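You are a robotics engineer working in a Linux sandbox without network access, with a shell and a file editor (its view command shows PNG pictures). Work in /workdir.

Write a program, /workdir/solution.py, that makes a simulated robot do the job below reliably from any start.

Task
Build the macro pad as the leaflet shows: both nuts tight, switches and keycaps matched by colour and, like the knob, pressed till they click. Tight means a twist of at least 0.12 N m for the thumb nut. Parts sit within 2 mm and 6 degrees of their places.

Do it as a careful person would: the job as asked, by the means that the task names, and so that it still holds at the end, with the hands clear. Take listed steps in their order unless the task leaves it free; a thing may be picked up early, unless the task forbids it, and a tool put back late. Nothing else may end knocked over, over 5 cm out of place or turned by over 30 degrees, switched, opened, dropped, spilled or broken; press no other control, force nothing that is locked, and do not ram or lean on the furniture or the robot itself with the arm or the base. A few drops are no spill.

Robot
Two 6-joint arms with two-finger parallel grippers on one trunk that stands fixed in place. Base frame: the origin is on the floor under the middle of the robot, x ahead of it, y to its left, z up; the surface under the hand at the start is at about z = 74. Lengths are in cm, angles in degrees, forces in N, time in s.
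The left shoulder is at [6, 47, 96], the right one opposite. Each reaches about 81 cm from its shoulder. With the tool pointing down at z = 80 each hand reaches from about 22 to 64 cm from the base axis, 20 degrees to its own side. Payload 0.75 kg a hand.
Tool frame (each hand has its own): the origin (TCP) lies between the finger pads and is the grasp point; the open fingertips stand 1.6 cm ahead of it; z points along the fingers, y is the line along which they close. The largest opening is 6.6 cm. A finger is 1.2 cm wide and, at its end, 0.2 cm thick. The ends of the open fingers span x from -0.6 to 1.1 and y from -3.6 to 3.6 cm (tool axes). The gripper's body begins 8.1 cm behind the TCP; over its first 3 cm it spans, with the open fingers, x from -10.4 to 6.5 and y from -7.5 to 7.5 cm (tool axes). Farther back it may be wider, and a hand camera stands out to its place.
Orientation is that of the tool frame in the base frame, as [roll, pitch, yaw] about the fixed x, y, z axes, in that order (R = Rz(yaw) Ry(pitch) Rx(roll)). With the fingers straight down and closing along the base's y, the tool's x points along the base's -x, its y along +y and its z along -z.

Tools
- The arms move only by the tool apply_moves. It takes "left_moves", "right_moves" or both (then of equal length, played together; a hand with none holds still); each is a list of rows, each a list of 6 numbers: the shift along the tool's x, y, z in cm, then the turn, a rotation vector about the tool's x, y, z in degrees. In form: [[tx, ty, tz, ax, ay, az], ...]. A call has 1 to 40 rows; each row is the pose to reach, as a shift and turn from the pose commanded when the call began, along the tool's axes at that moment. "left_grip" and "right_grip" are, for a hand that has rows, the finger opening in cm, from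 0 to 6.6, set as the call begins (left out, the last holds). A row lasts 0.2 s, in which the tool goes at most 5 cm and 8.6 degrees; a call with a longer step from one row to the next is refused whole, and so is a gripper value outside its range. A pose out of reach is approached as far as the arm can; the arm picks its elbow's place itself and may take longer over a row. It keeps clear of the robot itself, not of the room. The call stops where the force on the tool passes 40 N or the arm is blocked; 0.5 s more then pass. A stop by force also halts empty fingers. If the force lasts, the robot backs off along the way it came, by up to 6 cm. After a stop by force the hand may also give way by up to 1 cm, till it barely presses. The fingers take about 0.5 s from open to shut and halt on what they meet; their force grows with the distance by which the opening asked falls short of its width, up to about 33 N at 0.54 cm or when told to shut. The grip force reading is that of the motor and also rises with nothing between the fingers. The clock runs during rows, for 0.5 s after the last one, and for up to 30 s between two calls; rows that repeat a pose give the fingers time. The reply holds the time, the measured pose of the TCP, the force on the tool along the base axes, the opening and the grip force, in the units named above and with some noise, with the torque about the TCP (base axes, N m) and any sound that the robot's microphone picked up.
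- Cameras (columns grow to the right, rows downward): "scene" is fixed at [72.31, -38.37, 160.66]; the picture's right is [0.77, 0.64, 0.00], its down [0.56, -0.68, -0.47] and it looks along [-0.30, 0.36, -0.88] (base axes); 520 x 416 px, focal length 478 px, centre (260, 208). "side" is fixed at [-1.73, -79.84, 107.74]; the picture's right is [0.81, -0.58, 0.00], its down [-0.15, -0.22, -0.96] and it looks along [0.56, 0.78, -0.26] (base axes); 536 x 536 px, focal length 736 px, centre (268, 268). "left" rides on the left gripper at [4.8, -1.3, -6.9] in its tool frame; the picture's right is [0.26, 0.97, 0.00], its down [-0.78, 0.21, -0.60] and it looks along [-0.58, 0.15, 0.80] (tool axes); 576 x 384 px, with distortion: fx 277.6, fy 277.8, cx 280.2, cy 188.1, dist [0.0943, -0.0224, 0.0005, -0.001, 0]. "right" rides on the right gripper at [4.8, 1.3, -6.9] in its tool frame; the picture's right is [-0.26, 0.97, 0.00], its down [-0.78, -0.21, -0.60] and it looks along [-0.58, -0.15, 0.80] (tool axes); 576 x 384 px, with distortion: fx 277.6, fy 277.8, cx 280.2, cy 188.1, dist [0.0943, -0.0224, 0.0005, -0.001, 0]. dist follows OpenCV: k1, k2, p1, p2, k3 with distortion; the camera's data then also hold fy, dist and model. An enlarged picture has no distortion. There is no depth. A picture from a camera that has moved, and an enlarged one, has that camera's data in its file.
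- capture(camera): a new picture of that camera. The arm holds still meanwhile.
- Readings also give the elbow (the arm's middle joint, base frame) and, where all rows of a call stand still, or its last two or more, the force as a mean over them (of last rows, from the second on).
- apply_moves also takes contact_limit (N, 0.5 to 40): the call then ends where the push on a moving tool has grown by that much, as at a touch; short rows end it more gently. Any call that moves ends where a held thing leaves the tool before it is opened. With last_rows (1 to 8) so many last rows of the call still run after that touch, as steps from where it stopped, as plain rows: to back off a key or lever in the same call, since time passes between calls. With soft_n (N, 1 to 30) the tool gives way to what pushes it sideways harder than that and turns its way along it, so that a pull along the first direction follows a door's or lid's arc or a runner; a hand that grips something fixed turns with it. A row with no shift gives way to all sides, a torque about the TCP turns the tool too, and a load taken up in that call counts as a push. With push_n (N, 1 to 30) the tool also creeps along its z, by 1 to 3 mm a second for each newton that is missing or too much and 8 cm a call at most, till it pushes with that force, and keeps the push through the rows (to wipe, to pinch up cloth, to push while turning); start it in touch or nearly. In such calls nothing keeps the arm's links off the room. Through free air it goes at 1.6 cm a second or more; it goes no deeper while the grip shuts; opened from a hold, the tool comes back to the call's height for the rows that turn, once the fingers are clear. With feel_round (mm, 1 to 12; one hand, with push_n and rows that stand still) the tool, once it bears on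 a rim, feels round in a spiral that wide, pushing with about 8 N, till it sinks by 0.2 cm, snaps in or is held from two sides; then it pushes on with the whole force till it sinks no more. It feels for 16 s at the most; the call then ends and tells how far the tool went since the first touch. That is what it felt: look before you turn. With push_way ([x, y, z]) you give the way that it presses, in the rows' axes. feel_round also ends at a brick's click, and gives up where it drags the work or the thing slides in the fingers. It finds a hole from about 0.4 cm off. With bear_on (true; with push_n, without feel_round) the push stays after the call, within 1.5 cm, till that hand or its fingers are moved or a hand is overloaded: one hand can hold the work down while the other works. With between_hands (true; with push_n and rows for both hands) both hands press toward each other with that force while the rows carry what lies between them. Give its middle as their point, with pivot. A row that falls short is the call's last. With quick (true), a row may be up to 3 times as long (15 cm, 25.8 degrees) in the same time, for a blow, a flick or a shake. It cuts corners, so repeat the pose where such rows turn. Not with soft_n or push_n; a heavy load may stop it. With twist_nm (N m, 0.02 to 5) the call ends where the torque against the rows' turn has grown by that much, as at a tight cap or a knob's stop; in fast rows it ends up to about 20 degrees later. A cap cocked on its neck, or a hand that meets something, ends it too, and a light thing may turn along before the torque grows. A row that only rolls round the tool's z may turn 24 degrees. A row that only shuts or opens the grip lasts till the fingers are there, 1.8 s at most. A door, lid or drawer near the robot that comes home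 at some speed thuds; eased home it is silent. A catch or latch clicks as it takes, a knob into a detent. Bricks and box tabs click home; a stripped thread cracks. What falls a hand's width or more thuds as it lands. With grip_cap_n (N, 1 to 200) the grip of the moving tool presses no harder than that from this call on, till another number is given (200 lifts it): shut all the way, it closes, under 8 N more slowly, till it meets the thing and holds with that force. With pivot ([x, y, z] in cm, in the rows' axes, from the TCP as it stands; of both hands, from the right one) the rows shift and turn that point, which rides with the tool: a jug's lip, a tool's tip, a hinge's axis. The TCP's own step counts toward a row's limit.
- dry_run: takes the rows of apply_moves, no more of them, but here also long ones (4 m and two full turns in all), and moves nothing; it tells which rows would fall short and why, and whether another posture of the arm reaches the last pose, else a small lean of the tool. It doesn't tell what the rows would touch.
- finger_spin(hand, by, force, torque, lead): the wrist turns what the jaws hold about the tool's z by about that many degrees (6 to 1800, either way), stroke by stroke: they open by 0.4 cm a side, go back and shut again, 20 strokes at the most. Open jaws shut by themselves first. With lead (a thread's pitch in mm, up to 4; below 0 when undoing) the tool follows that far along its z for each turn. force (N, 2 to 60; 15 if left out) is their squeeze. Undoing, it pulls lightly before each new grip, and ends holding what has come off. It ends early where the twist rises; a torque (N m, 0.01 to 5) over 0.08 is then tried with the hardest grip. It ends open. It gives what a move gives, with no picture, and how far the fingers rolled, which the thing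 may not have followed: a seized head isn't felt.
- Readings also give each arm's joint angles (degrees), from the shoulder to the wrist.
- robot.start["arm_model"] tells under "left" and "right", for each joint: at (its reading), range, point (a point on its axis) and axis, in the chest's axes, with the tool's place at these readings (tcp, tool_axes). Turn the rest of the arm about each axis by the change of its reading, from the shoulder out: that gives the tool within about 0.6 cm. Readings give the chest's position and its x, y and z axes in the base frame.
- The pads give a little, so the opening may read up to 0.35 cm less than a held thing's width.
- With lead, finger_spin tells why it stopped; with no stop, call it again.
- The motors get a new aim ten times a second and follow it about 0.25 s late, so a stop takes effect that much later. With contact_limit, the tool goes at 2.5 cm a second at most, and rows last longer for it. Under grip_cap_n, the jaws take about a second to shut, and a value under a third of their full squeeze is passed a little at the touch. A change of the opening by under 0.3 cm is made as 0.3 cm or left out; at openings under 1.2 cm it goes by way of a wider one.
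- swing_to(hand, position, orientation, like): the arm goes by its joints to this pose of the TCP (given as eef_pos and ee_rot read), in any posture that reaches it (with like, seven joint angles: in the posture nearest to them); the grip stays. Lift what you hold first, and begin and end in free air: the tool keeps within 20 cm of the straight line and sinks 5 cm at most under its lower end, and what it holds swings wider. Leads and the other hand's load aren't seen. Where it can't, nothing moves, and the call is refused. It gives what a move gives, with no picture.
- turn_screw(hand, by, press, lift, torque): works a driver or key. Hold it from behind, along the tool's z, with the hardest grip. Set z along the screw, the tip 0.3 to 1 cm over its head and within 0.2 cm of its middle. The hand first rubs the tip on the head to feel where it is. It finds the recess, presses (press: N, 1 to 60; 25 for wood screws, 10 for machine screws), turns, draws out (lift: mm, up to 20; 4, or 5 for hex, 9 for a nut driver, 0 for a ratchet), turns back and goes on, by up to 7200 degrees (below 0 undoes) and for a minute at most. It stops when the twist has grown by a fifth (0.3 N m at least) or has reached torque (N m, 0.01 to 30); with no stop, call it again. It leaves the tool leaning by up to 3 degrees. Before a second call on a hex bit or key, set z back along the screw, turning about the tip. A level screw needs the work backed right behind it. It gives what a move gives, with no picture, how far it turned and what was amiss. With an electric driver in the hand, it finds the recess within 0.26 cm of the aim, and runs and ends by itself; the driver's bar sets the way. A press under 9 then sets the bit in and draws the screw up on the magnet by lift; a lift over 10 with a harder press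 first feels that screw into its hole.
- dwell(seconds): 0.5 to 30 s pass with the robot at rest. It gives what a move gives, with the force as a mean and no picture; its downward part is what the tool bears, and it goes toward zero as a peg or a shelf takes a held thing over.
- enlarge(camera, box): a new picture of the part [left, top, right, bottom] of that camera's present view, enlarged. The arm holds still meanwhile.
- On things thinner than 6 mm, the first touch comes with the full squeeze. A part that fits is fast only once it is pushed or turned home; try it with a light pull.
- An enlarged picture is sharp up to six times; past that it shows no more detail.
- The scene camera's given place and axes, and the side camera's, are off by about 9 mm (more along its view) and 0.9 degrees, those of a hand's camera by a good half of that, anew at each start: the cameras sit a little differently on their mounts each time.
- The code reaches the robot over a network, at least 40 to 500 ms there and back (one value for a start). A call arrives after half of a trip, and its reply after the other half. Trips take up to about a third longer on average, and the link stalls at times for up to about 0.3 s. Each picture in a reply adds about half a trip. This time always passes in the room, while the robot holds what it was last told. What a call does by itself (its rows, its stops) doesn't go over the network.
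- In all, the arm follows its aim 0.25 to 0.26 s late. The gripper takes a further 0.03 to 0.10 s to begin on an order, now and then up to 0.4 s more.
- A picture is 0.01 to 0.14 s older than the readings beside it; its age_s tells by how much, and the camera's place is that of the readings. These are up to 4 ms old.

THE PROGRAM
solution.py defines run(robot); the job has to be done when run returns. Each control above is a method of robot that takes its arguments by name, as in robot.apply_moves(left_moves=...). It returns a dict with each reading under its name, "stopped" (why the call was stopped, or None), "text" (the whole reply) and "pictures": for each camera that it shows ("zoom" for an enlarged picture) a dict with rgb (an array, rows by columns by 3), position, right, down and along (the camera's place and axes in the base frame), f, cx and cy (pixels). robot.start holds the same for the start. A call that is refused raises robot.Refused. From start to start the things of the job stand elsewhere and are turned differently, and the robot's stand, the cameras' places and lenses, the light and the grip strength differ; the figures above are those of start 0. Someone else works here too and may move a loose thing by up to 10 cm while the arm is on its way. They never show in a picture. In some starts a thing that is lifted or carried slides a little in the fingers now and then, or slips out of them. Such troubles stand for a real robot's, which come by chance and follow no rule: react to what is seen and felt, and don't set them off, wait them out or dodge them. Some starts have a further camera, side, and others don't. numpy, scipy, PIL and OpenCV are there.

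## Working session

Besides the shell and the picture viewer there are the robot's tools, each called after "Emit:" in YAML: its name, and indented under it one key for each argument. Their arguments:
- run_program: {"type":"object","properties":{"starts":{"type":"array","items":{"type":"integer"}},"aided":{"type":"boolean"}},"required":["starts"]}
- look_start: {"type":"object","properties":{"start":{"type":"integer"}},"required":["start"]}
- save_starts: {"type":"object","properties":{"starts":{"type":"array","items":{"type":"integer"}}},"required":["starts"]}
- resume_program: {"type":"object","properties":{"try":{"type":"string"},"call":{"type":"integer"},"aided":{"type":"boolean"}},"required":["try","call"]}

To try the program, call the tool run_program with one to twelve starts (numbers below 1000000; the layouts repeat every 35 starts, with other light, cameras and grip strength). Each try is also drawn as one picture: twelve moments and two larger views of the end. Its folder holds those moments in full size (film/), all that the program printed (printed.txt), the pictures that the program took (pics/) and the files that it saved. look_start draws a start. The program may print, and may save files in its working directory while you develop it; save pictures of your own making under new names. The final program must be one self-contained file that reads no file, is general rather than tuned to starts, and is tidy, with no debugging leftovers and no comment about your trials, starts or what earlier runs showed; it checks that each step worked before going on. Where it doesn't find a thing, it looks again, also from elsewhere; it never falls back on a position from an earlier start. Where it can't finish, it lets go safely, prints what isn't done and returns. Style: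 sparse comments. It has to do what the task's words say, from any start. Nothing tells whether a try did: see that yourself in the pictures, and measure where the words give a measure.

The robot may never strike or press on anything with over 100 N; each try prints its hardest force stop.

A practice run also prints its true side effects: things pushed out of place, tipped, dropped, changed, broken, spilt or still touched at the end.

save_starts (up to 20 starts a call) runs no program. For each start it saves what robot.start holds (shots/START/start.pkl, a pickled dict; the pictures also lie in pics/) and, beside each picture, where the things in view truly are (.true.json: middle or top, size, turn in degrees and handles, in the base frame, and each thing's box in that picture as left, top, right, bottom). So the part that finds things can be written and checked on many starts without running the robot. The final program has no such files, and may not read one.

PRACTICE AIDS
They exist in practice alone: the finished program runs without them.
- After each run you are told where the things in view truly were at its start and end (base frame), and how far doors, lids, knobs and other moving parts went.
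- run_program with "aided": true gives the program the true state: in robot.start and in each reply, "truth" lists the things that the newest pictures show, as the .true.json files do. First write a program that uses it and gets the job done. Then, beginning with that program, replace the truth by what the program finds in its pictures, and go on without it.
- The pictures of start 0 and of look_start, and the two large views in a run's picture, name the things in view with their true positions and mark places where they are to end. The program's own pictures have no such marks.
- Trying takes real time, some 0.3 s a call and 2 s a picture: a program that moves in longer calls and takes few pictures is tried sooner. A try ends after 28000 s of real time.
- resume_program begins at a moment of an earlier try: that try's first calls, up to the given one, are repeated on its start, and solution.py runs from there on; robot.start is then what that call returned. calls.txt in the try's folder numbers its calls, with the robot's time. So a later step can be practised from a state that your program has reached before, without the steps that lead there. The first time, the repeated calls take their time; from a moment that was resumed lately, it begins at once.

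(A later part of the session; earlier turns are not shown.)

```bash
cd /workdir && cat src/g_find.py src/h_handle.py
```

```text
# ---------------------------------------------------------------- finding the parts

COLOURS = {'red': (0.85, -0.04), 'orange': (0.44, -0.6), 'yellow': (0.1, -0.76), 'green': (-0.52, -0.42),
           'blue': (-0.48, 0.42), 'purple': (0.33, 0.63), 'pink': (0.34, 0.19)}
LILAC = np.array([0.085, 0.25])
STOCK = {'switch': 7, 'cap': 7, 'nut': 2, 'knob': 1}
PAINTED = {kind: np.vstack([square(half, z, cut=half * cut) for half, z in rings for cut in (0.3, 0.6, 0.9)])
           for kind, rings in (('switch', ((0.45, 1.15), (0.53, 1.15), (0.65, 1.03), (0.72, 0.9))),
                               ('cap', ((0.3, 1.15), (0.55, 1.15), (0.76, 0.95), (0.82, 0.7))))}
SURVEYS = ([(x, y) for k, y in enumerate((-30, -12, 6, 24, 42)) for x in (26, 38.5, 51, 63)[::1 - 2 * (k % 2)]],
           [(x, y) for k, y in enumerate((33, 15, -3, -21, -39)) for x in (23, 33, 45, 57, 66)[::1 - 2 * (k % 2)]])
GRID = np.stack([*np.mgrid[16:74:0.25, -44:56:0.25], np.full((232, 400), TABLE)], -1)


def tone(rgb):
    """Red and blue against green, whatever the brightness."""
    level = np.log(np.float32(rgb) + 8)
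    return level[..., ::2] - level[..., 1:2]


def tones(view, pose, points):
    pixels = view.project(apply(pose, points))
    return tone(view.read(pixels[None], view.rgb)[0]) - view.arm.white


def colour_of(view, kind, pose):
    """Judged by the most vivid spots, since glare washes out the others."""
    if kind not in PAINTED:
        return None
    shown = ~hidden(apply(pose, PAINTED[kind]), [(SHAPES[kind], pose), *view.blockers], 0.06)
    samples = tones(view, pose, PAINTED[kind][shown if shown.sum() > 9 else ...])
    vivid = np.argsort(-samples @ np.median(samples, 0))[len(samples) // 30:len(samples) // 5 + 1]
    seen = np.log(planar(np.median(samples[vivid], 0)) / planar(list(COLOURS.values())) + 1e-6)
    return list(COLOURS)[np.argmin(np.hypot(0.35 * seen.real, seen.imag))]


def mosaic(views):
    """The table from above: its tones and brightness, and where it has been seen."""
    shade, light, best = np.zeros(GRID.shape[:2] + (2,)), np.zeros(GRID.shape[:2]), np.ones(GRID.shape[:2])
    for view in views:
        pixels = view.project(apply(inv(view.camera()), GRID))
        outward = np.abs(2 * pixels / view.size - 1).max(-1)
        rgb, use = view.read(pixels, cv2.blur(view.rgb, (3, 3))), outward < best
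        shade[use], light[use], best[use] = tone(rgb[use]) - view.arm.white, rgb[use].mean(-1), outward[use]
    return shade, light, best < 1


def patches(kind, views, limit):
    """Places where the colour of a large part covers about its area, the likeliest first."""
    shade, light, seen = mosaic(views)
    red, blue = shade[..., 0], shade[..., 1]
    framed = cv2.dilate(np.uint8((red < -0.15) & (blue > 0.15)), np.ones((65, 65))) > 0
    mask, area = {'case': ((blue > 0.1) & (red > 0) & (red < 0.3), 110),
                  'board': ((red < -0.1) & (blue < -0.12), 48),
                  'plate': ((np.hypot(red, blue) < 0.08) & (light > 0.9 * np.median(light[seen])) & framed, 45)}[kind]
    mask = np.float32(mask & seen & (GRID[..., 0] < limit))
    distance = np.hypot(*np.mgrid[-12:12.1:0.25, -12:12.1:0.25])
    inner, outer = (cv2.filter2D(mask, -1, np.float32(np.clip((r - distance) / 3, 0, 1)), borderType=0) / 16 / area
                    for r in (9, 12))
    merit = np.minimum(inner, 2 - inner) - (outer - inner)
    places = []
    for _ in range(4):
        best = GRID[np.unravel_index(np.argmax(merit), merit.shape)]
        merit[np.linalg.norm(GRID - best, axis=-1) < 8] = -9
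        places.append(best)
    return places


def end_for_end(view, shape, pose):
    """How much better a part fits when turned by half a turn."""
    this, other = (fit(view, shape, pose @ flat(0, 0, 0, angle), [0.001] * 6, 0.05, spacing=1.5).score for angle in (0, 180))
    return other - this


def blobs(view):
    """Pixels where something of a small part's size differs from its surroundings."""
    shrink = view.f / norm(view.ground(view.c) - view.camera()[:3, 3]) / 8
    lab = cv2.resize(view.lab, None, fx=1 / shrink, fy=1 / shrink, interpolation=cv2.INTER_AREA)
    coded = np.clip(lab * (2, 1.5, 1.5) + (0, 128, 128), 0, 255).astype(np.uint8)
    odd = np.linalg.norm((coded - cv2.medianBlur(coded, 37).astype(np.float32)) / (2.5, 1.5, 1.5), axis=2)
    odd = cv2.GaussianBlur(np.minimum(odd, 25), (0, 0), 4)
    rows, columns = np.nonzero((odd >= cv2.dilate(odd, np.ones((9, 9)))) & (odd > 9))
    pixels = (np.c_[columns, rows] + 0.5) * shrink - 0.5
    return pixels[view.inside(pixels, 8 * shrink)]


def identify(view, point, radius):
    """The kind of small part that fits best when stood near a point, and the fit."""
    fits = {}
    for kind in STOCK:
        poses = [view.local(flat(*point, yaw)) for yaw in ((0,) if kind in ROUND else range(0, 90, 15))]
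        found = search(view, SHAPES[kind], poses, radius, (0.5, 0.5, 0.25, 1, 1, 10), 0.06, 2)[0]
        seen = apply(found.pose, SHAPES[kind].points)
        shown = view.inside(view.project(seen)) & ~hidden(seen, view.blockers)
        found.score *= min(1, shown.mean() / 0.8)
        fits[kind] = found
    return max(fits.items(), key=lambda item: item[1].score)


class Finder(Mover):
    def find_fingers(self, arm):
        """Learn how the camera sits on the hand."""
        for opening in (5.0, 2.0):
            arm.stay(opening, 4)
            view, pose = View(arm, apply(arm.tool(), (PAD_X, 0, 0.7)), opening + 3.5), inv(arm.mount())
            view.blockers = []
            poses = [frame(pose[:3, 3] * depth, pose) for depth in np.linspace(0.85, 1.15, 7)]
            found = search(view, finger_shape(view.opening), poses if opening > 3 else [pose],
                           1.5 if opening > 3 else 0.3, (0.5, 0.5, 0.5, 0.6, 0.6, 0.6), 0.07)[0]
            if found.score > 0.6:
                self.world.note(view, None, found)
                self.world.adjust(3)

    def survey(self, spots, yaw=0.0):
        views = [self.view_from_above(self.builder if y > -1 else self.helper, np.array([x, y, TABLE]), 37, yaw,
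                                      box=(184, 0, 376, 128)) for x, y in spots]
        return [view for view in views if view is not None]

    def sight(self, view, thing, radius, turns=(0,), depths=(1,), shifts=(0,), blockers=()):
        """Fit a large part near where it is thought to be."""
        poses = [view.local(frame((shift.real, shift.imag, 0)) @ thing.pose @ flat(0, 0, 0, angle))
                 for shift in shifts for angle in turns]
        poses = [frame(pose[:3, 3] * depth, pose) for pose in poses for depth in depths]
        spread = (2, 2, 2, 12, 12, 8) if thing.spread is PROPPED or len(depths) > 1 else (1, 1, 0.3, 1, 1, 5)
        grain = 0.2 if len(poses) > 9 else 0.1
        found = search(view, thing.shape, poses, radius, spread, grain, 3 + len(poses) // 12, blockers)[0]
        found = fit(view, thing.shape, found.pose, spread, 0.15, blockers, spacing=3)
        if len(turns) > 9 and end_for_end(view, thing.shape, found.pose) > 0:
            found = fit(view, thing.shape, found.pose @ flat(0, 0, 0, 180), spread, 0.15, blockers, spacing=3)
        return found if found.score > 0.52 and found.count > 150 else None

    def seek(self, thing, distance=0.0):
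        """Search all round for a large part, within some distance of where it was."""
        shifts = (0,) if distance == 0 else np.r_[0, distance * 0.75 * np.exp(2j * np.pi * np.arange(6) / 6)]
        for arm, yaw in ((self.builder, 0), (self.builder, -50), (self.helper, 0)):
            view = self.view_from_above(arm, thing.place, 36, yaw, width=28 + 1.6 * distance)
            found = view and self.sight(view, thing, 4.5, range(0, 180, 9), (1,) if distance else (0.93, 1, 1.07), shifts)
            if found:
                self.world.move(thing, view.camera() @ found.pose)
                self.world.note(view, thing, found)
                self.world.adjust(4)
                return True
            if distance == 0:
                break
        return False

    def circle_round(self, arm, thing, angles):
        """Look at a large part from several sides: this calibrates the arm and tells the part's ends apart."""
        fits = []
        for angle, distance in angles:
            view = self.view_from_above(arm, thing.place, distance, arm.bearing(thing.place) + angle, width=23)
            found = view and self.sight(view, thing, 4.0, (-6, 0, 6), (0.95, 1, 1.05))
            if found:
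                self.world.note(view, thing, found)
                self.world.adjust(4)
                fits.append((view, found))
        if sum(end_for_end(view, thing.shape, found.pose) for view, found in fits) > 0:
            self.world.move(thing, thing.pose @ flat(0, 0, 0, 180))
        if fits and thing.kind == 'case':
            floor = np.vstack([circle(1.8, FLOOR, (x, 0)) for x in (-3, 0, 3)])
            arm.white = arm.white + np.median([tones(v, f.pose, floor) for v, f in fits], (0, 1)) - LILAC
        return bool(fits)

    def find_large(self, kind, views):
        for attempt in range(2):
            for place in patches(kind, views, 66 if kind == 'case' else self.leaflet - 1.5):
                thing = Thing(kind, frame(place + (0, 0, kind != 'case')), spread=RESTING if kind == 'case' else PROPPED)
                if self.seek(thing) and self.circle_round(self.builder, thing, ((-45, 26), (45, 26))):
                    return thing
            views = self.survey(SURVEYS[1 - attempt], 25)
        raise Trouble(f'the {kind} is not to be found')

    def find_leaflet(self, views):
        shade, light, seen = mosaic(views)
        paper = seen & (np.linalg.norm(shade, axis=-1) < 0.06) & (light > 50)
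        rows = np.flatnonzero(cv2.blur(np.float32(paper), (120, 3), borderType=0).max(1) > 0.6)
        rows = rows[GRID[rows, 0, 0] > 52]
        self.leaflet = GRID[rows[0], 0, 0] if len(rows) else 62.0

    def printed(self, view, point):
        """Whether something seen near the leaflet is only a picture on it."""
        ring = tones(view, view.local(frame(point)), circle(2.2, 0))
        usual = np.median(ring, 0)
        plain = np.mean(np.linalg.norm(ring - usual, axis=1) < 0.07) > 0.5
        return point[0] > self.leaflet - 0.5 and (not plain or not 0.07 < norm(usual) < 0.4 or usual[1] > 0.1)

    def enter(self, view, kind, found):
        """The small part that a fit shows, as a known or a new thing, with the fit turned to suit it."""
        pose, colour = view.camera() @ found.pose, colour_of(view, kind, found.pose)
        for thing in [t for t in self.loose if t.kind not in LARGE and abs(t.spot - planar(pose[:3, 3])) < 1.6]:
            if (thing.kind, thing.colour) == (kind, colour):
                angle = yaw_of(thing.pose) - yaw_of(pose)
                thing.score = max(thing.score, found.score)
                return thing, found.turned(angle if kind in ROUND else 90 * round(angle / 90))
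            self.loose.remove(thing)
        thing = Thing(kind, flat(*pose[:2, 3], TABLE, yaw_of(pose)), colour)
        thing.score = found.score
        self.loose.append(thing)
        return thing, found

    def scan(self, views):
        for view in views:
            for pixel in blobs(view):
                point = view.ground(pixel, TABLE + 0.7) - (0, 0, 0.7)
                if any(t.kind in LARGE and t.margin(planar(point)) < 0.2 for t in self.things()) or self.printed(view, point):
                    continue
                kind, found = identify(view, point, 0.6)
                if found.score > 0.58:
                    self.world.note(view, *self.enter(view, kind, found))
        self.world.adjust(3)

    def find_all(self):
        for arm in self.arms:
            self.park(arm)
            self.find_fingers(arm)
        views = self.survey(SURVEYS[0])
        self.pad = self.find_large('case', views)
        self.circle_round(self.helper, self.pad, ((-40, 36), (-60, 26), (20, 26)))
        self.find_leaflet(views)
        self.loose = [self.find_large(kind, views) for kind in ('plate', 'board')]
        self.tray = Thing('tray', flat(*self.loose[0].place[:2], TABLE, yaw_of(self.loose[0].pose)))
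        self.scan(views)
        if any(len({t.colour or t for t in self.loose if t.kind == kind}) < count for kind, count in STOCK.items()):
            self.scan(self.survey(SURVEYS[1], 25))


# ---------------------------------------------------------------- taking and putting down

# Height of the fingertips over a part's foot, and the opening that the jaws read on it.
HOLDS = {'switch': (0.6, 1.43), 'cap': (0.25, 1.73), 'nut': (0.35, 1.67), 'knob': (0.5, 1.83),
         'board': (0.1, 5.13), 'plate': (-0.1, 5.74)}
SPOTS = planar(np.mgrid[23:50:1.0, -16:45:1.0].reshape(2, -1).T)
REACH = 55.0


def tips(point, yaw=0.0, lean=0.0):
    return downward(point, yaw, lean) @ frame((-PAD_X, 0, -TIP_Z))


def backed(pose, distance):
    return pose @ frame((0, 0, -distance))


def standoff(thing):
    return 7.0 if thing.kind in LARGE else 4.5


class Way:
    """How to take a thing: the tool's pose in the thing's frame, and where to put it if it cannot be fitted so."""

    def __init__(self, arm, thing, angle, skew, lean):
        low, self.width = HOLDS[thing.kind]
        slope = np.radians(lean)
        self.arm, self.angle, self.skew, self.lean, self.goal = arm, angle, skew, lean, None
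        square_on = tips((0.35 * np.tan(slope), 0, max(low, 0.2 + 0.5 * abs(np.sin(slope))) if lean else low), 0, lean)
        self.local = flat(0, 0, 0, angle + skew) @ square_on
        self.grasp = inv(square_on) @ flat(0, 0, 0, -angle * (thing.kind in LARGE))
        self.opening = min(self.width + 1.4 + abs(skew) / 40, 6.6)


class Handler(Finder):
    def approachable(self, arm, pose, distance=4.5):
        return all(self.usable(arm, p) for p in (pose, backed(pose, distance), lifted(pose, 4)))

    def ways(self, thing):
        """All ways to take a thing, the best first."""
        angles = range(0, 360, 180 if thing.kind in LARGE else 15 if thing.kind in ROUND else 90)
        skews = (0, -12, 12, -24, 24) if thing.kind in PAINTED else (0,)
        leans = (0, 14, -14, 28, -28) if thing.kind in LARGE else (0, 14, 28, 42)
        ways = []
        for arm, angle, skew, lean in itertools.product(self.arms, angles, skews, leans):
            way = Way(arm, thing, angle, skew, lean)
            pose = thing.pose @ way.local
            if arm.reach(thing.spot) < 76 and self.approachable(arm, pose, standoff(thing)):
                room = min(self.room(backed(pose, d), way.opening, thing) for d in (0, 1.5))
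                if room < 0.3 and thing.kind not in LARGE:
                    way.opening -= 0.6
                    room = min(self.room(backed(pose, d), way.opening, thing) for d in (0, 1.5)) - 0.15
                way.cost = (abs(lean) / 14 + abs(skew) / 6 + abs(arm.solve(pose)[5]) / 90
                            + max(0.8 - room, 0) + 30 * max(0.15 - room, 0))
                ways.append(way)
        return sorted(ways, key=lambda way: way.cost)

    def placings(self, kind, grasp, seat):
        """Poses on the pad at which the builder can set a part that it holds so, the best first."""
        turns = range(0, 360, 360 if kind in LARGE else 30 if kind in ROUND else 90)
        options = []
        for angle in turns:
            home = seat @ flat(0, 0, 0, angle)
            pose = self.pad.pose @ home @ inv(grasp)
            if self.approachable(self.builder, pose):
                crosswise = abs(pose[:3, 1] @ self.pad.pose[:3, 1])
                options.append((abs(self.builder.solve(pose)[5]) / 180 - 3 * crosswise * (kind != 'nut'), home))
        return [home for _, home in sorted(options, key=lambda option: option[0])]

    def direct(self, thing, way, seat):
        return (way.arm is self.builder and way.skew == 0 and (way.lean == 0 or thing.kind == 'board' and abs(way.lean) < 20)
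                and bool(self.placings(thing.kind, way.grasp, seat)))

    def free_pose(self, arm, thing, grasp, seat=None, shunned=()):
        """A clear place on the table where this arm can put a thing and the builder can take it."""
        others = [t for t in self.things() + [self.tray, *shunned] if t is not thing]
        room = np.min([t.margin(SPOTS) for t in others], 0) - thing.half.min()
        cost = (0.1 * np.abs(SPOTS - thing.spot) + 2 * np.maximum(2.5 + np.ptp(thing.half) - room, 0)
                + 0.5 * np.maximum(self.builder.reach(SPOTS) - REACH + 4, 0))
        good = np.flatnonzero((room > 1.5) & (self.builder.reach(SPOTS) < REACH) & (SPOTS.real < self.leaflet - 9)
                              & (arm.reach(SPOTS) < 57 + 20 * norm(grasp[2, :2])))
        trial, heading = copy.copy(thing), yaw_of(inv(grasp) @ DOWN)
        for k in good[np.argsort(cost[good])][:200]:
            point = (SPOTS[k].real, SPOTS[k].imag, TABLE)
            for angle in (0, -30, 30, -60, 60, -90, 90, -120, 120):
                trial.pose = flat(*point, arm.bearing(point) + angle - heading)
                if any(t.margin(trial.rim()).min() < 1.2 or trial.margin(t.spot) < 2.2 for t in others):
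                    continue
                if self.approachable(arm, trial.pose @ inv(grasp)) and (seat is None or any(
                        self.direct(trial, way, seat) and self.approachable(self.builder, trial.pose @ way.local)
                        for way in (Way(self.builder, trial, angle, 0, 0) for angle in (0, 180)))):
                    return trial.pose
        return None

    def choose(self, thing, seat=None, shunned=()):
        """The best way to fit a part straight away, or else to bring it to a better place."""
        ways = self.ways(thing)
        for way in ways:
            if seat is not None and way.cost < ways[0].cost + 5 and self.direct(thing, way, seat):
                return way
        tried = set()
        for way in ways:
            if (way.arm, way.lean) not in tried:
                tried.add((way.arm, way.lean))
                way.goal = self.free_pose(way.arm, thing, way.grasp, seat, shunned)
                if way.goal is not None:
                    return way
        raise Trouble(f'no way to take the {thing}')

    def follow_hints(self):
        """Look round the places where a part went missing or may have been covered."""
        while self.hints:
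            spot = self.hints.pop()
            self.scan(self.survey([(spot.real + dx, spot.imag) for dx in (-5.5, 5.5)]))

    def locate(self, kind, colour=None):
        """A loose part of this kind and colour, searched for if none is known."""
        for stage in range(6):
            known = [t for t in self.loose if (t.kind, t.colour) == (kind, colour)]
            if known:
                return max(known, key=lambda t: t.score)
            if kind in LARGE:
                self.loose.append(self.find_large(kind, self.survey(SURVEYS[0])))
            elif stage == 0:
                self.follow_hints()
            else:
                self.scan(self.survey(SURVEYS[stage % 2], (0, 25, 0, -25, 40, -40)[stage]))
        raise Trouble(f'no {colour or ""} {kind} is to be found')

    def confirm(self, arm, thing):
        """Look closely at a part below the hand; False if it is not where it was thought to be."""
        before = thing.pose
        if thing.kind in LARGE:
            view = View(arm, thing.place, 20)
            found = self.sight(view, thing, 1.5, (-5, 0, 5))
            if found is None:
                if not self.seek(thing, 10):
                    self.loose.remove(thing)
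                return False
        else:
            view = View(arm, thing.place + (0, 0, 0.7), 8)
            kind, found = identify(view, thing.place, 1.5)
            seen, found = self.enter(view, kind, found) if found.score > 0.55 else (None, None)
            if seen is not thing:
                self.loose = [t for t in self.loose if t is not thing]
                self.hints.append(thing.spot)
                return False
        self.world.move(thing, view.camera() @ found.pose)
        self.world.update(view, thing, found)
        shift = gap(before, thing.pose)
        return norm(shift[:3]) < 1.2 and norm(shift[3:]) < 12

    def close_in(self, arm, pose, narrow):
        """Bring the open fingers down to a grasp."""
        over = lifted(pose, 0.9 if narrow else 0.4)
        self.check(arm.follow(arm.line(arm.tool(), backed(over, 1.5)) + arm.line(backed(over, 1.5), over, 0.5)))
        arm.settle(over, side=0.12 if narrow else 0.25, height=0.35)
        if arm.sink(pose) > 0.25:
            raise Trouble('the fingers do not get down beside the part')

    def take(self, thing, way):
        arm = way.arm
        self.travel(arm, backed(thing.pose @ way.local, standoff(thing)), way.opening)
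        if not self.confirm(arm, thing):
            return False
        pose = thing.pose @ way.local
        self.close_in(arm, pose, thing.kind in LARGE)
        arm.stay(0, 3)
        thing.grasp = way.grasp.copy()
        thing.grasp[::2, 3] = apply(inv(arm.tool()), thing.place)[::2]
        if abs(arm.reading('width') - way.width) > 0.22:
            arm.stay(way.opening, 2)
            arm.slide(backed(pose, 3))
            return False
        self.loose.remove(thing)
        self.held, self.holder = thing, arm
        self.check(arm.slide(lifted(arm.tool(), 3)))
        return True

    def gauge(self):
        """Measure how the held part lies in the fingers."""
        arm, thing = self.holder, self.held
        view = View(arm, apply(arm.tool() @ thing.grasp, (0, 0, 0.5)), 22 if thing.kind in LARGE else 5)
        pose = inv(arm.mount()) @ thing.grasp
        found = fit(view, thing.shape, pose, (0.2, 0.03, 0.06, 1, 5, 2), 0.25)
        if found.score < 0.6 or norm(gap(pose, found.pose)[:3]) > 0.2:
            poses = [pose @ step((0, 0, 0, 0, angle, 0)) for angle in (0, -8, 8, -16, 16)]
            found = max(found, search(view, thing.shape, poses, 1.0, (0.5, 0.05, 0.5, 1, 8, 2), 0.05)[0], key=lambda f: f.score)
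        if found.score < 0.5:
            raise Trouble(f'the {thing} lies askew in the fingers')
        thing.grasp = arm.mount() @ found.pose

    def let_go(self, play=0.8):
        arm, thing = self.holder, self.held
        arm.play([arm.joints()])
        arm.stay(arm.reading('width') + play + 0.15, 2)
        self.world.move(thing, arm.tool() @ thing.grasp)
        self.held = None
        self.check(arm.slide(backed(arm.tool(), 3.5), pace=1.0))

    def put_down(self, goal):
        arm, thing = self.holder, self.held
        self.travel(arm, lifted(goal @ inv(thing.grasp), 3))
        self.gauge()
        pose = goal @ inv(thing.grasp)
        self.check(arm.slide(lifted(pose, 0.4), pace=1.0))
        arm.sink(lifted(pose, -0.15))
        self.loose.append(thing)
        self.let_go(1.2)

    def fetch(self, kind, colour, seat):
        """Get a part into the builder's hand so that it can be set on its seat."""
        for _ in range(8):
            thing = self.locate(kind, colour)
            way = self.choose(thing, seat)
            if self.take(thing, way):
                if way.goal is None:
                    return thing
                self.put_down(way.goal)
        raise Trouble(f'the {kind} cannot be got hold of')
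```

```bash
cd /workdir/runs && ls -d 033* && sed -n '/^44[0-9] /,/^456 /p' 033_start4/log.txt | cut -c1-220 | head -50; echo ----; tail -30 033_start6/log.txt | cut -c1-220
```

```text
033_start0
033_start1
033_start15
033_start2
033_start4
033_start5
033_start6
033_start8
440 924s l apply 2r -> [53.93, 19.99, 78.91] F[-0.9, 1.8, 1.5] Tz0.0 w1.45 g32.8 
441 925s l apply 2r -> [53.86, 20.02, 78.71] F[0.1, 0.9, 0.9] Tz-0.02 w1.45 g32.8 
442 927s l apply 2r -> [53.95, 19.99, 78.59] F[0.6, -0.8, 1.1] Tz-0.02 w1.45 g32.7 
443 928s l apply 2r -> [53.88, 19.98, 78.41] F[0.1, 0.4, 0.9] Tz-0.03 w1.45 g33.0 
444 929s l apply 2r -> [53.79, 19.96, 78.26] F[-0.5, 0.3, 3.4] Tz0.01 w1.45 g32.8 
445 930s l apply 2r -> [53.77, 19.97, 78.0] F[-3.1, 1.6, 2.3] Tz-0.06 w1.45 g33.5 
   OFFER orange switch 0 0.04 [-0.    0.06 -0.04] [ 0.14 -0.12 -0.17]
<< offer 
446 932s l apply 4r -> [53.81, 19.96, 77.97] F[-1.4, 0.3, 8.3] Tz-0.06 w1.45 g33.2 
447 933s l apply 4r -> [53.81, 19.95, 77.95] F[2.3, -0.4, 13.0] Tz-0.03 w1.45 g33.0 
448 935s l apply 4r -> [53.81, 19.95, 77.96] F[0.3, 0.1, 16.6] Tz0.02 w1.45 g33.2 
449 936s l apply 4r -> [53.81, 19.95, 77.95] F[-2.8, 1.5, 19.2] Tz-0.01 w1.45 g31.9 
450 938s l apply 4r -> [53.82, 19.95, 77.94] F[1.5, -0.3, 24.6] Tz0.02 w1.45 g32.5 
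451 939s l apply 4r -> [53.83, 19.95, 77.92] F[1.7, -1.4, 29.9] Tz0.03 w1.45 g33.1 
452 941s l apply 4r -> [53.84, 19.94, 77.91] F[2.1, -0.7, 35.9] Tz0.06 w1.45 g32.9 
   PRESS False [ 2.1 -0.7 35.9]
>> recover [1151]
>> recover [1152]
>> recover [1153]
>> recover [1154]
>> recover [1156]
<< persist False
----
      fit pad 0.64 1058 [ 0.   -0.   -0.01 -0.   -0.14  0.06] 
1131 2035s l apply 6r -> [43.77, 14.98, 80.6] F[-0.8, 0.3, 1.3] Tz0.04 w1.8 g32.2 
1132 2036s l apply 2r -> [43.76, 14.97, 80.45] F[-0.7, 0.8, 1.9] Tz0.01 w1.8 g31.8 
1133 2037s l apply 2r -> [43.82, 14.94, 80.34] F[1.2, -0.9, 0.8] Tz-0.05 w1.8 g31.9 
1134 2038s l apply 2r -> [43.8, 14.94, 80.27] F[1.2, -0.4, 1.6] Tz-0.03 w1.8 g31.6 
1135 2039s l apply 2r -> [43.72, 15.0, 80.09] F[0.7, -0.1, 0.8] Tz-0.02 w1.8 g32.6 
1136 2040s l apply 2r -> [43.7, 15.0, 79.88] F[-0.6, 1.2, 1.9] Tz-0.02 w1.8 g31.8 
1137 2041s l apply 2r -> [43.72, 14.97, 79.61] F[0.3, 0.2, 1.3] Tz0.0 w1.8 g32.1 
1138 2042s l apply 2r -> [43.72, 14.99, 79.37] F[-2.4, 1.0, 2.3] Tz0.02 w1.8 g31.5 
1139 2044s l apply 2r -> [43.76, 14.96, 79.14] F[-0.4, 1.4, 1.5] Tz0.0 w1.8 g31.7 
1140 2045s l apply 2r -> [43.74, 14.97, 78.99] F[-0.3, -0.1, 2.1] Tz-0.02 w1.8 g31.8 
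   OFFER knob 0 0.04 [ 0.01 -0.04 -0.04] [-0.25 -0.12 -0.02]
<< offer 
1141 2046s l apply 4r -> [43.72, 14.98, 78.71] F[0.8, -0.8, 3.9] Tz0.01 w1.8 g32.0 
1142 2048s l apply 4r -> [43.72, 14.99, 78.69] F[-0.5, 0.7, 6.9] Tz0.01 w1.8 g31.6 
1143 2049s l apply 4r -> [43.74, 14.97, 78.67] F[2.1, -1.2, 14.9] Tz0.02 w1.8 g31.6 
1144 2050s l apply 4r -> [43.7, 14.97, 78.64] F[0.1, -0.4, 16.9] Tz0.01 w1.8 g32.1 
1145 2052s l apply 4r -> [43.71, 14.99, 78.52] F[1.0, -1.1, 16.8] Tz-0.09 w1.77 g31.8 
1146 2053s l apply 4r -> [43.62, 14.97, 78.01] F[5.6, -4.6, 16.4] Tz-0.02 w1.77 g32.2 
1147 2055s l apply 4r -> [43.63, 14.99, 77.95] F[5.5, -4.2, 22.3] Tz0.09 w1.77 g32.2 
1148 2056s l apply 4r -> [43.62, 14.99, 77.95] F[1.9, -2.3, 22.8] Tz-0.02 w1.77 g32.0 
1149 2058s l apply 4r -> [43.62, 14.99, 77.94] F[5.4, -5.9, 28.2] Tz-0.03 w1.77 g32.4 
1150 2059s l apply 4r -> [43.63, 14.99, 77.93] F[3.0, -3.7, 32.4] Tz-0.01 w1.77 g32.0 
   PRESS False [ 3.  -3.7 32.4]
>> recover [2329]
>> recover [2330]
>> recover [2330]
>> recover [2331]
>> recover [2331]
<< persist False
```

```bash
cd /workdir/runs && tail -48 033_start1/log.txt | cut -c1-200; cat 033_start1/printed.txt; ls 033_start1 033_start1/film
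```

```text
1262 2378s r apply 29r -> [26.52, -39.75, 98.29] F[2.7, 1.2, 1.4] Tz0.05 w3.07 g0.1 
1263 2383s l apply 23r grip=3.23 -> [32.15, 2.61, 80.72] F[-2.4, 4.8, 1.6] Tz0.06 w3.22 g0.0 
1264 2383s l enlar camera=left box=[187, 47, 363, 164] 
      identify knob 0.64 275 [-0.05 -0.21 -0.15 -0.13 -0.23  1.17] None
1265 2387s l apply 12r -> [32.25, 2.43, 76.51] F[-1.1, 1.2, 1.8] Tz0.05 w3.22 g0.0 
1266 2388s l apply 2r -> [32.2, 2.51, 76.17] F[-2.5, 4.9, 1.3] Tz-0.04 w3.22 g0.0 
1267 2390s l apply 3r grip=0.00 -> [32.26, 2.43, 76.19] F[-2.7, 4.3, 1.3] Tz0.0 w1.78 g24.6 
1268 2392s l apply 5r -> [32.25, 2.47, 78.97] F[0.9, -0.6, -2.3] Tz-0.03 w1.78 g25.0 
<< take True
>> offer  [2605]
1269 2396s l apply 17r -> [47.03, 9.88, 83.03] F[-4.9, 4.4, 0.4] Tz0.07 w1.78 g25.5 
1270 2396s l enlar camera=left box=[193, 98, 346, 200] 
      fit knob 0.53 385 [ 0.12 -0.02 -0.18  0.17 -0.96  0.08] 
      search knob 0.56 381 [ 0.13 -0.02 -0.2   0.08 -0.93 -0.05] 
1271 2396s l enlar camera=left box=[147, 12, 406, 185] 
      search pad 0.77 834 [-0.02  0.02  0.02  0.18  0.26  0.15] 
      fit pad 0.77 1381 [-0.    0.    0.    0.01  0.03 -0.  ] 
1272 2399s l apply 6r -> [47.14, 10.0, 80.42] F[-3.1, 2.4, -0.7] Tz0.04 w1.78 g25.0 
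1273 2401s l apply 2r -> [47.38, 9.91, 80.46] F[1.7, -2.2, 0.4] Tz-0.08 w1.78 g24.6 
1274 2402s l apply 2r -> [47.38, 9.92, 80.46] F[-0.1, 0.6, 0.0] Tz-0.04 w1.78 g24.8 
1275 2403s l apply 2r -> [47.37, 9.97, 80.66] F[2.0, 0.0, -0.7] Tz0.01 w1.78 g25.2 
1276 2404s l apply 2r -> [47.31, 10.04, 80.67] F[0.3, -1.5, -1.3] Tz0.0 w1.78 g25.3 
1277 2406s l apply 2r -> [47.29, 9.92, 80.6] F[-1.0, -0.5, 1.7] Tz0.04 w1.78 g24.9 
1278 2407s l apply 2r -> [47.27, 9.94, 80.35] F[-2.1, 0.4, 1.1] Tz-0.04 w1.78 g24.7 
1279 2408s l apply 2r -> [47.32, 9.92, 80.14] F[-0.4, 0.5, 1.1] Tz0.01 w1.78 g25.2 
1280 2409s l apply 2r -> [47.27, 9.96, 79.92] F[-2.0, 1.5, 1.3] Tz0.01 w1.78 g25.4 
1281 2410s l apply 2r -> [47.32, 9.9, 79.74] F[1.3, -1.3, 0.9] Tz0.02 w1.78 g25.1 
1282 2412s l apply 2r -> [47.28, 9.94, 79.53] F[-0.4, 1.5, 1.3] Tz-0.02 w1.78 g25.3 
1283 2413s l apply 2r -> [47.25, 9.97, 79.29] F[-3.8, 2.2, 0.4] Tz0.04 w1.78 g25.3 
1284 2414s l apply 2r -> [47.23, 9.99, 79.12] F[-3.3, 2.6, 1.7] Tz-0.02 w1.78 g24.7 
   OFFER knob 0 0.13 [ 0.04  0.01 -0.13] [-0.68 -0.21  0.02]
<< offer 
1285 2416s l apply 4r -> [47.22, 9.98, 78.74] F[-3.6, 2.5, 4.2] Tz0.05 w1.78 g24.3 
1286 2417s l apply 4r -> [47.23, 9.97, 78.71] F[-0.1, -0.8, 8.2] Tz0.01 w1.78 g24.8 
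1287 2419s l apply 4r -> [47.23, 9.95, 78.6] F[1.8, -3.0, 12.7] Tz0.05 w1.78 g25.6 heard: snap
   PRESS True [ 1.8 -3.  12.7]
1288 2420s l apply 1r -> [47.25, 9.92, 78.63] F[0.4, 0.1, 1.0] Tz0.03 w1.78 g25.2 
1289 2422s l apply 2r grip=2.73 -> [47.31, 9.91, 78.64] F[0.2, 0.4, 0.0] Tz0.0 w2.78 g0.0 
1290 2424s l apply 7r -> [47.22, 9.99, 81.88] F[0.4, -0.5, -2.7] Tz-0.03 w2.78 g0.0 
1291 2424s l enlar camera=left box=[142, 30, 403, 204] 
      search pad 0.7 892 [-0.02 -0.01  0.04  0.11  0.43 -0.08] 
      fit pad 0.7 1451 [-0.01 -0.    0.01 -0.01  0.1  -0.  ] 
      fit knob 0.68 338 [ 0.03  0.01 -0.36 -0.32 -0.14  0.18] 
      fit knob 0.68 339 [ 0.03  0.01 -0.56 -0.34 -0.12  0.08] 
      fit knob 0.31 354 [ 0.    0.01 -0.17 -0.7  -2.43  0.55] 
   INSPECT knob 0.68 [ 0.03  0.01 -0.36 -0.32 -0.14  0.18] True
<< persist True
1292 2430s l apply 23r -> [26.17, 39.69, 98.19] F[2.5, -0.6, 0.5] Tz-0.07 w2.78 g0.1 
nut 1: row 1 steps farther than a row can; nothing moved [241]
nut 1: row 1 steps farther than a row can; nothing moved [295]
nut 1: the nut is not between the fingers [350]
nut 2: row 1 steps farther than a row can; nothing moved [554]
nut 2: row 1 steps farther than a row can; nothing moved [601]
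cpu 40 real 2653
033_start1:
1000_s13.pkl
1048_s14.pkl
106_s1.pkl
1093_s15.pkl
1134_s16.pkl
1188_s17.pkl
1243_s18.pkl
143_s2.pkl
490_s3.pkl
632_s4.pkl
662_s5.pkl
710_s6.pkl
736_s7.pkl
768_s8.pkl
77_s0.pkl
839_s9.pkl
871_s10.pkl
897_s11.pkl
956_s12.pkl
calls.txt
film
film.png
log.txt
ov
pics
printed.txt
solution.py

033_start1/film:
00_0s.png
01_53s.png
02_110s.png
03_226s.png
04_362s.png
05_569s.png
06_781s.png
07_962s.png
08_1190s.png
09_1633s.png
10_2013s.png
11_2430s.png
```

```bash
cd /workdir && python tools/mont.py view/m.png 2 1.4 runs/033_start1/ov/1264.jpg runs/033_start1/ov/1270.jpg runs/033_start1/ov/1291.jpg runs/033_start1/ov/1271.jpg; ls runs/033_start1/pics | tail -5; cat tools/mont.py
```

```text
982_zoom.png
985_zoom.json
985_zoom.png
992_zoom.json
992_zoom.png
import sys,cv2,numpy as np
def mont(files,out,cols=3,scale=1.0,labels=None):
    ims=[cv2.imread(f) if isinstance(f,str) else f for f in files]
    ims=[cv2.resize(i,None,fx=scale,fy=scale,interpolation=cv2.INTER_AREA if scale<1 else cv2.INTER_CUBIC) for i in ims]
    h=max(i.shape[0] for i in ims);w=max(i.shape[1] for i in ims)
    rows=(len(ims)+cols-1)//cols
    M=np.zeros((rows*h,cols*w,3),np.uint8)
    for k,i in enumerate(ims):
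        r,c=divmod(k,cols);M[r*h:r*h+i.shape[0],c*w:c*w+i.shape[1]]=i
        l=labels[k] if labels else (files[k][-28:] if isinstance(files[k],str) else str(k))
        cv2.putText(M,l,(c*w+4,r*h+14),0,0.45,(0,255,255),1)
    cv2.imwrite(out,M)
if __name__=='__main__':
    mont(sys.argv[4:],sys.argv[1],int(sys.argv[2]),float(sys.argv[3]))
```

View /workdir/view/m.png

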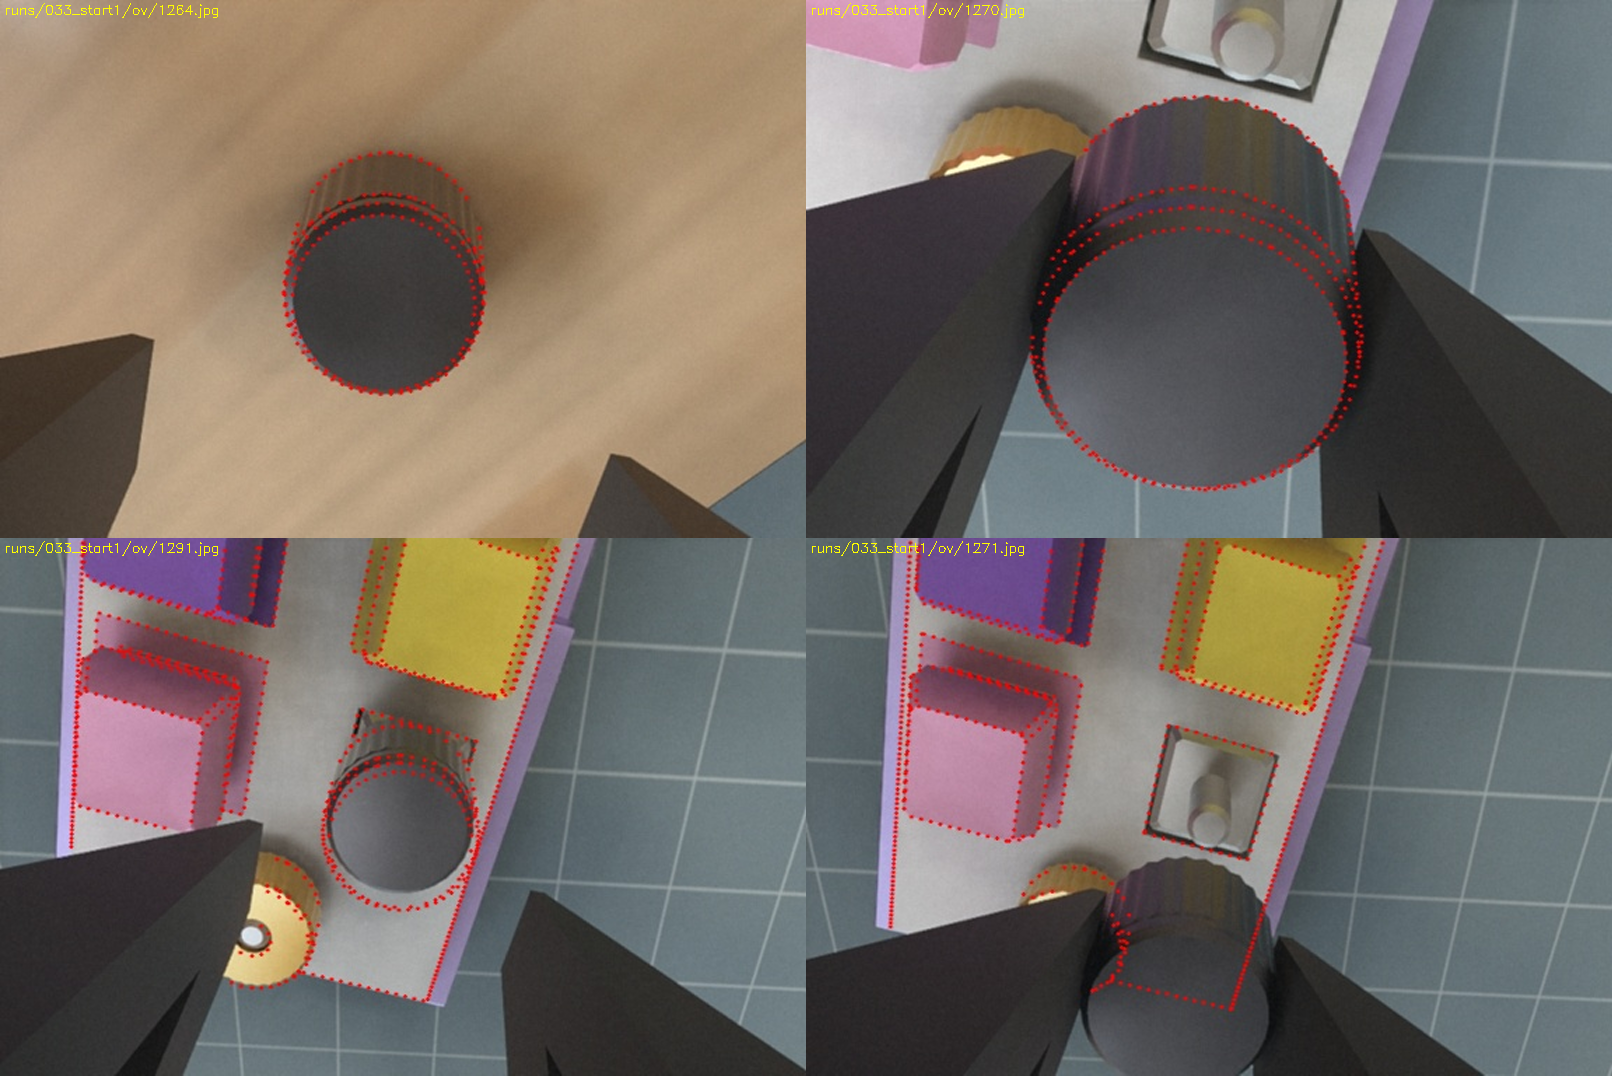

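View /workdir/runs/033_start1/film.png

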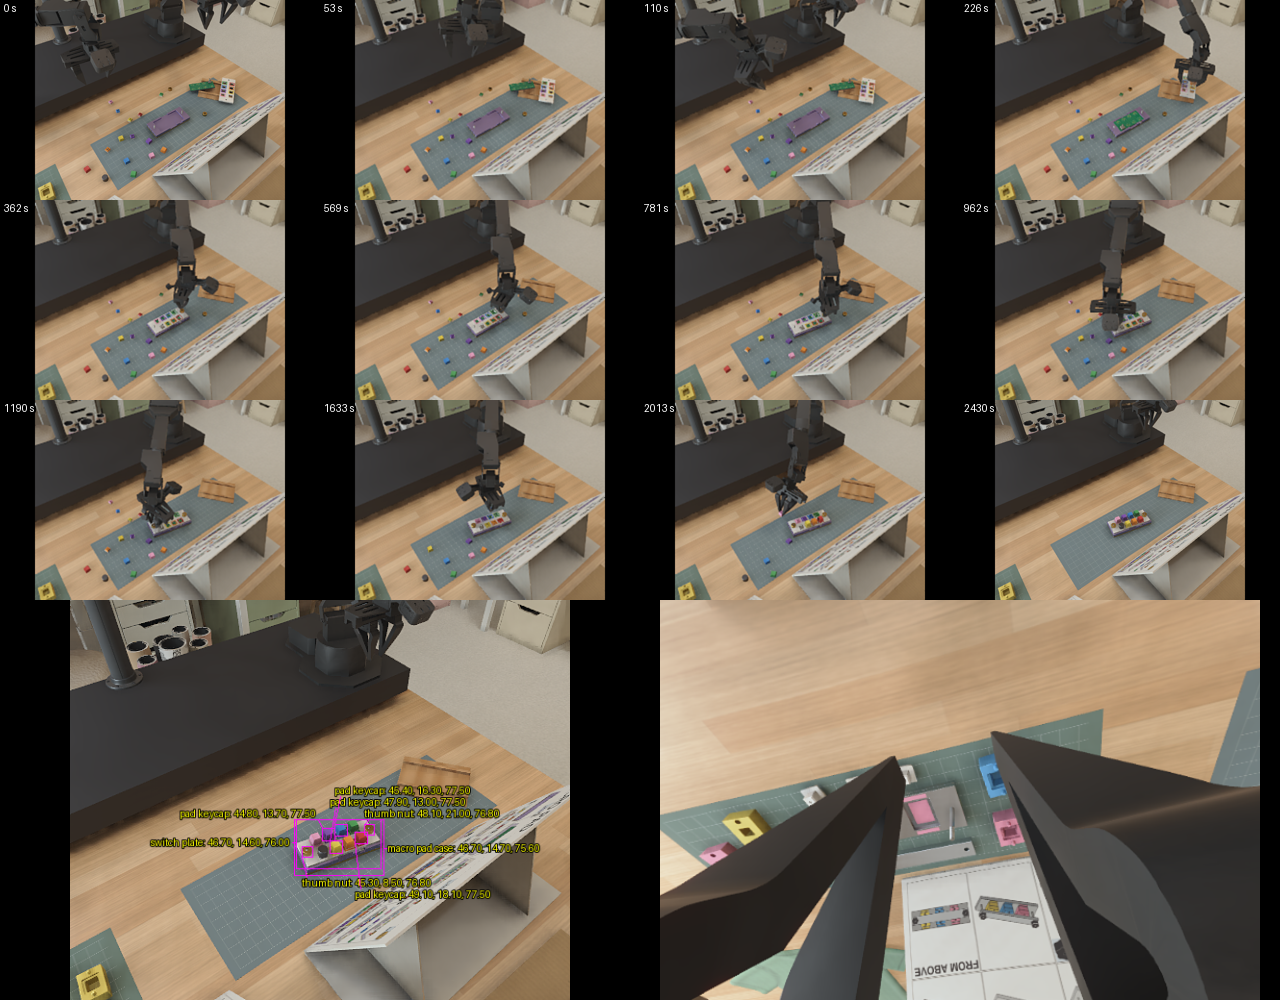

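```bash
cd /workdir && ls runs/033_start1/pics | head -3; cat runs/033_start1/pics/1291_zoom.json 2>/dev/null | head -c 600; ls runs/033_start1/pics | grep -E '^(129|127|126)'; cat dev/replay.py | head -40
```

```text
000_left.json
000_left.png
000_right.json
1262_zoom.json
1262_zoom.png
1265_zoom.json
1265_zoom.png
1273_zoom.json
1273_zoom.png
1296_zoom.json
1296_zoom.png
1297_zoom.json
1297_zoom.png
# offline replay of survey recordings; exec after load + exp
import glob
class Rec(View):
    def __init__(s,arm,l):
        Picture.__init__(s,dict(rgb=cv2.imdecode(l['png'],1),f=l['f'],cx=l['cx'],cy=l['cy']))
        s.arm,s.q,s.opening,s.tag=arm,l['q'],l['opening'],l['tag']
        s.blockers=[(finger_shape(s.opening,0.06),inv(arm.mount()))]
RUNS=sorted(glob.glob('/workdir/runs/02[67]_*'))
def replay(d,cal=True):
    truth,log=pickle.load(open(d+'/survey.pkl','rb'))
    st={'pictures':{'left':None,'right':None}};A={h:Arm(None,st,h) for h in('left','right')};w=World(list(A.values()))
    for l in log:
        if l['tag']!='fingers':continue
        arm=A[l['hand']];v=Rec(arm,l);v.blockers=[];sh=finger_shape(v.opening);P=inv(arm.mount())
        if v.opening>4: f=search(v,sh,[frame(P[:3,3]*k,P) for k in(0.85,0.9,0.95,1,1.05,1.1,1.15)],1.5,(.5,.5,.5,.6,.6,.6),0.07)[0]
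        else: f=fit(v,sh,P,(.3,.3,.3,.6,.6,.6),0.2)
        w.note(v,None,f);w.adjust(3)
    V=[Rec(A[l['hand']],l) for l in log if l['tag']!='fingers']
    T=[Thing(NAMES[t['name']],truth_pose(t)) for t in truth]
    if cal:
        for t in T[:3:2]:t.spread=np.array([.1,.1,.03,.2,.2,1]) if t.kind=='case' else np.array([.1,.1,.1,2,2,1])
        for v in V:
            if v.tag[0]=='large' and v.tag[1]!='board':
                t=T[0] if v.tag[1]=='case' else T[2];P=v.local(t.pose)
                f=search(v,t.shape,[frame(P[:3,3]*k,P)@flat(0,0,0,a) for k in(.95,1,1.05) for a in(-5,0,5)],4,(2,2,2,4,4,5),0.15)[0]
                if f.score>0.5:w.note(v,t,f);w.adjust(3)
    return w,A,V,T
def ortho(V,px=8,z=74.0):
    xs=np.arange(75,12,-1/px);ys=np.arange(55,-45,-1/px);G=np.stack([*np.meshgrid(xs,ys,indexing='ij'),np.full((len(xs),len(ys)),z)],-1)
    out=np.zeros(G.shape,np.uint8);best=np.full(G.shape[:2],9.)
    for v in V:
        u=v.project(apply(inv(v.camera()),G));d=np.abs(u/v.size*2-1).max(-1);m=(d<1)&(d<best)
        out[m]=cv2.remap(v.rgb,u.astype(np.float32),None,cv2.INTER_LINEAR)[m];best[m]=d[m]
    return out[...,::-1].copy()
```

```bash
cd /workdir/runs && grep -h -E "PRESS|OFFER" 033_start{0,1,2,4,5,6,8,15}/log.txt | awk '{ if ($1=="OFFER") {k=$2" "$3; o=$0} else print k, $0 }' | awk '{kind=($2=="switch"||$2=="cap")?$2:$1; print kind, $4, $NF}' | tr -d ']' | sort | awk '{a[$1" "$2]=a[$1" "$2]" "$3} END{for(k in a) print k, a[k]}'; grep -h OFFER 033_start*/log.txt | awk '{ k=($3=="switch"||$3=="cap")?$3:$2; n=($3=="switch"||$3=="cap")?$4:$3; a[k" "n]++} END{for(k in a) print k, a[k]}' | sort
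```

```text
switch True     10.7 12.1 13.1 13.8 13.9 16.4 16.8 17.4 17.5 17.5 17.5 17.7 18.3 18.4 19.4 19.4 19.9 20.3 21.6 21.8 22.2 22.4 22.5 22.6 22.6 22.8 23.7 25.4 28.4
switch False  35.9
cap True  10.1 11.4 12.8 13.8 14.2 14.4 14.4 14.5 15.6 15.6 15.7 16.2 16.4 16.4 16.5 16.7 18.3 18.4 18.9 20.5 20.9 21.8 22.5
knob True  12.7 30.8
cap False    30.5 30.8 31.1 31.3 31.8 32.2 32.4 32.5 32.9 33.4 33.8 35.3
knob False  32.4
board 0 8
board 1 2
cap 0 23
cap 1 3
cap 2 2
cap 3 1
knob 0 3
nut 0 16
nut 1 2
plate 0 8
plate 1 3
plate 2 1
plate 3 1
plate 4 1
switch 0 33
switch 1 6
switch 2 3
switch 3 1
```

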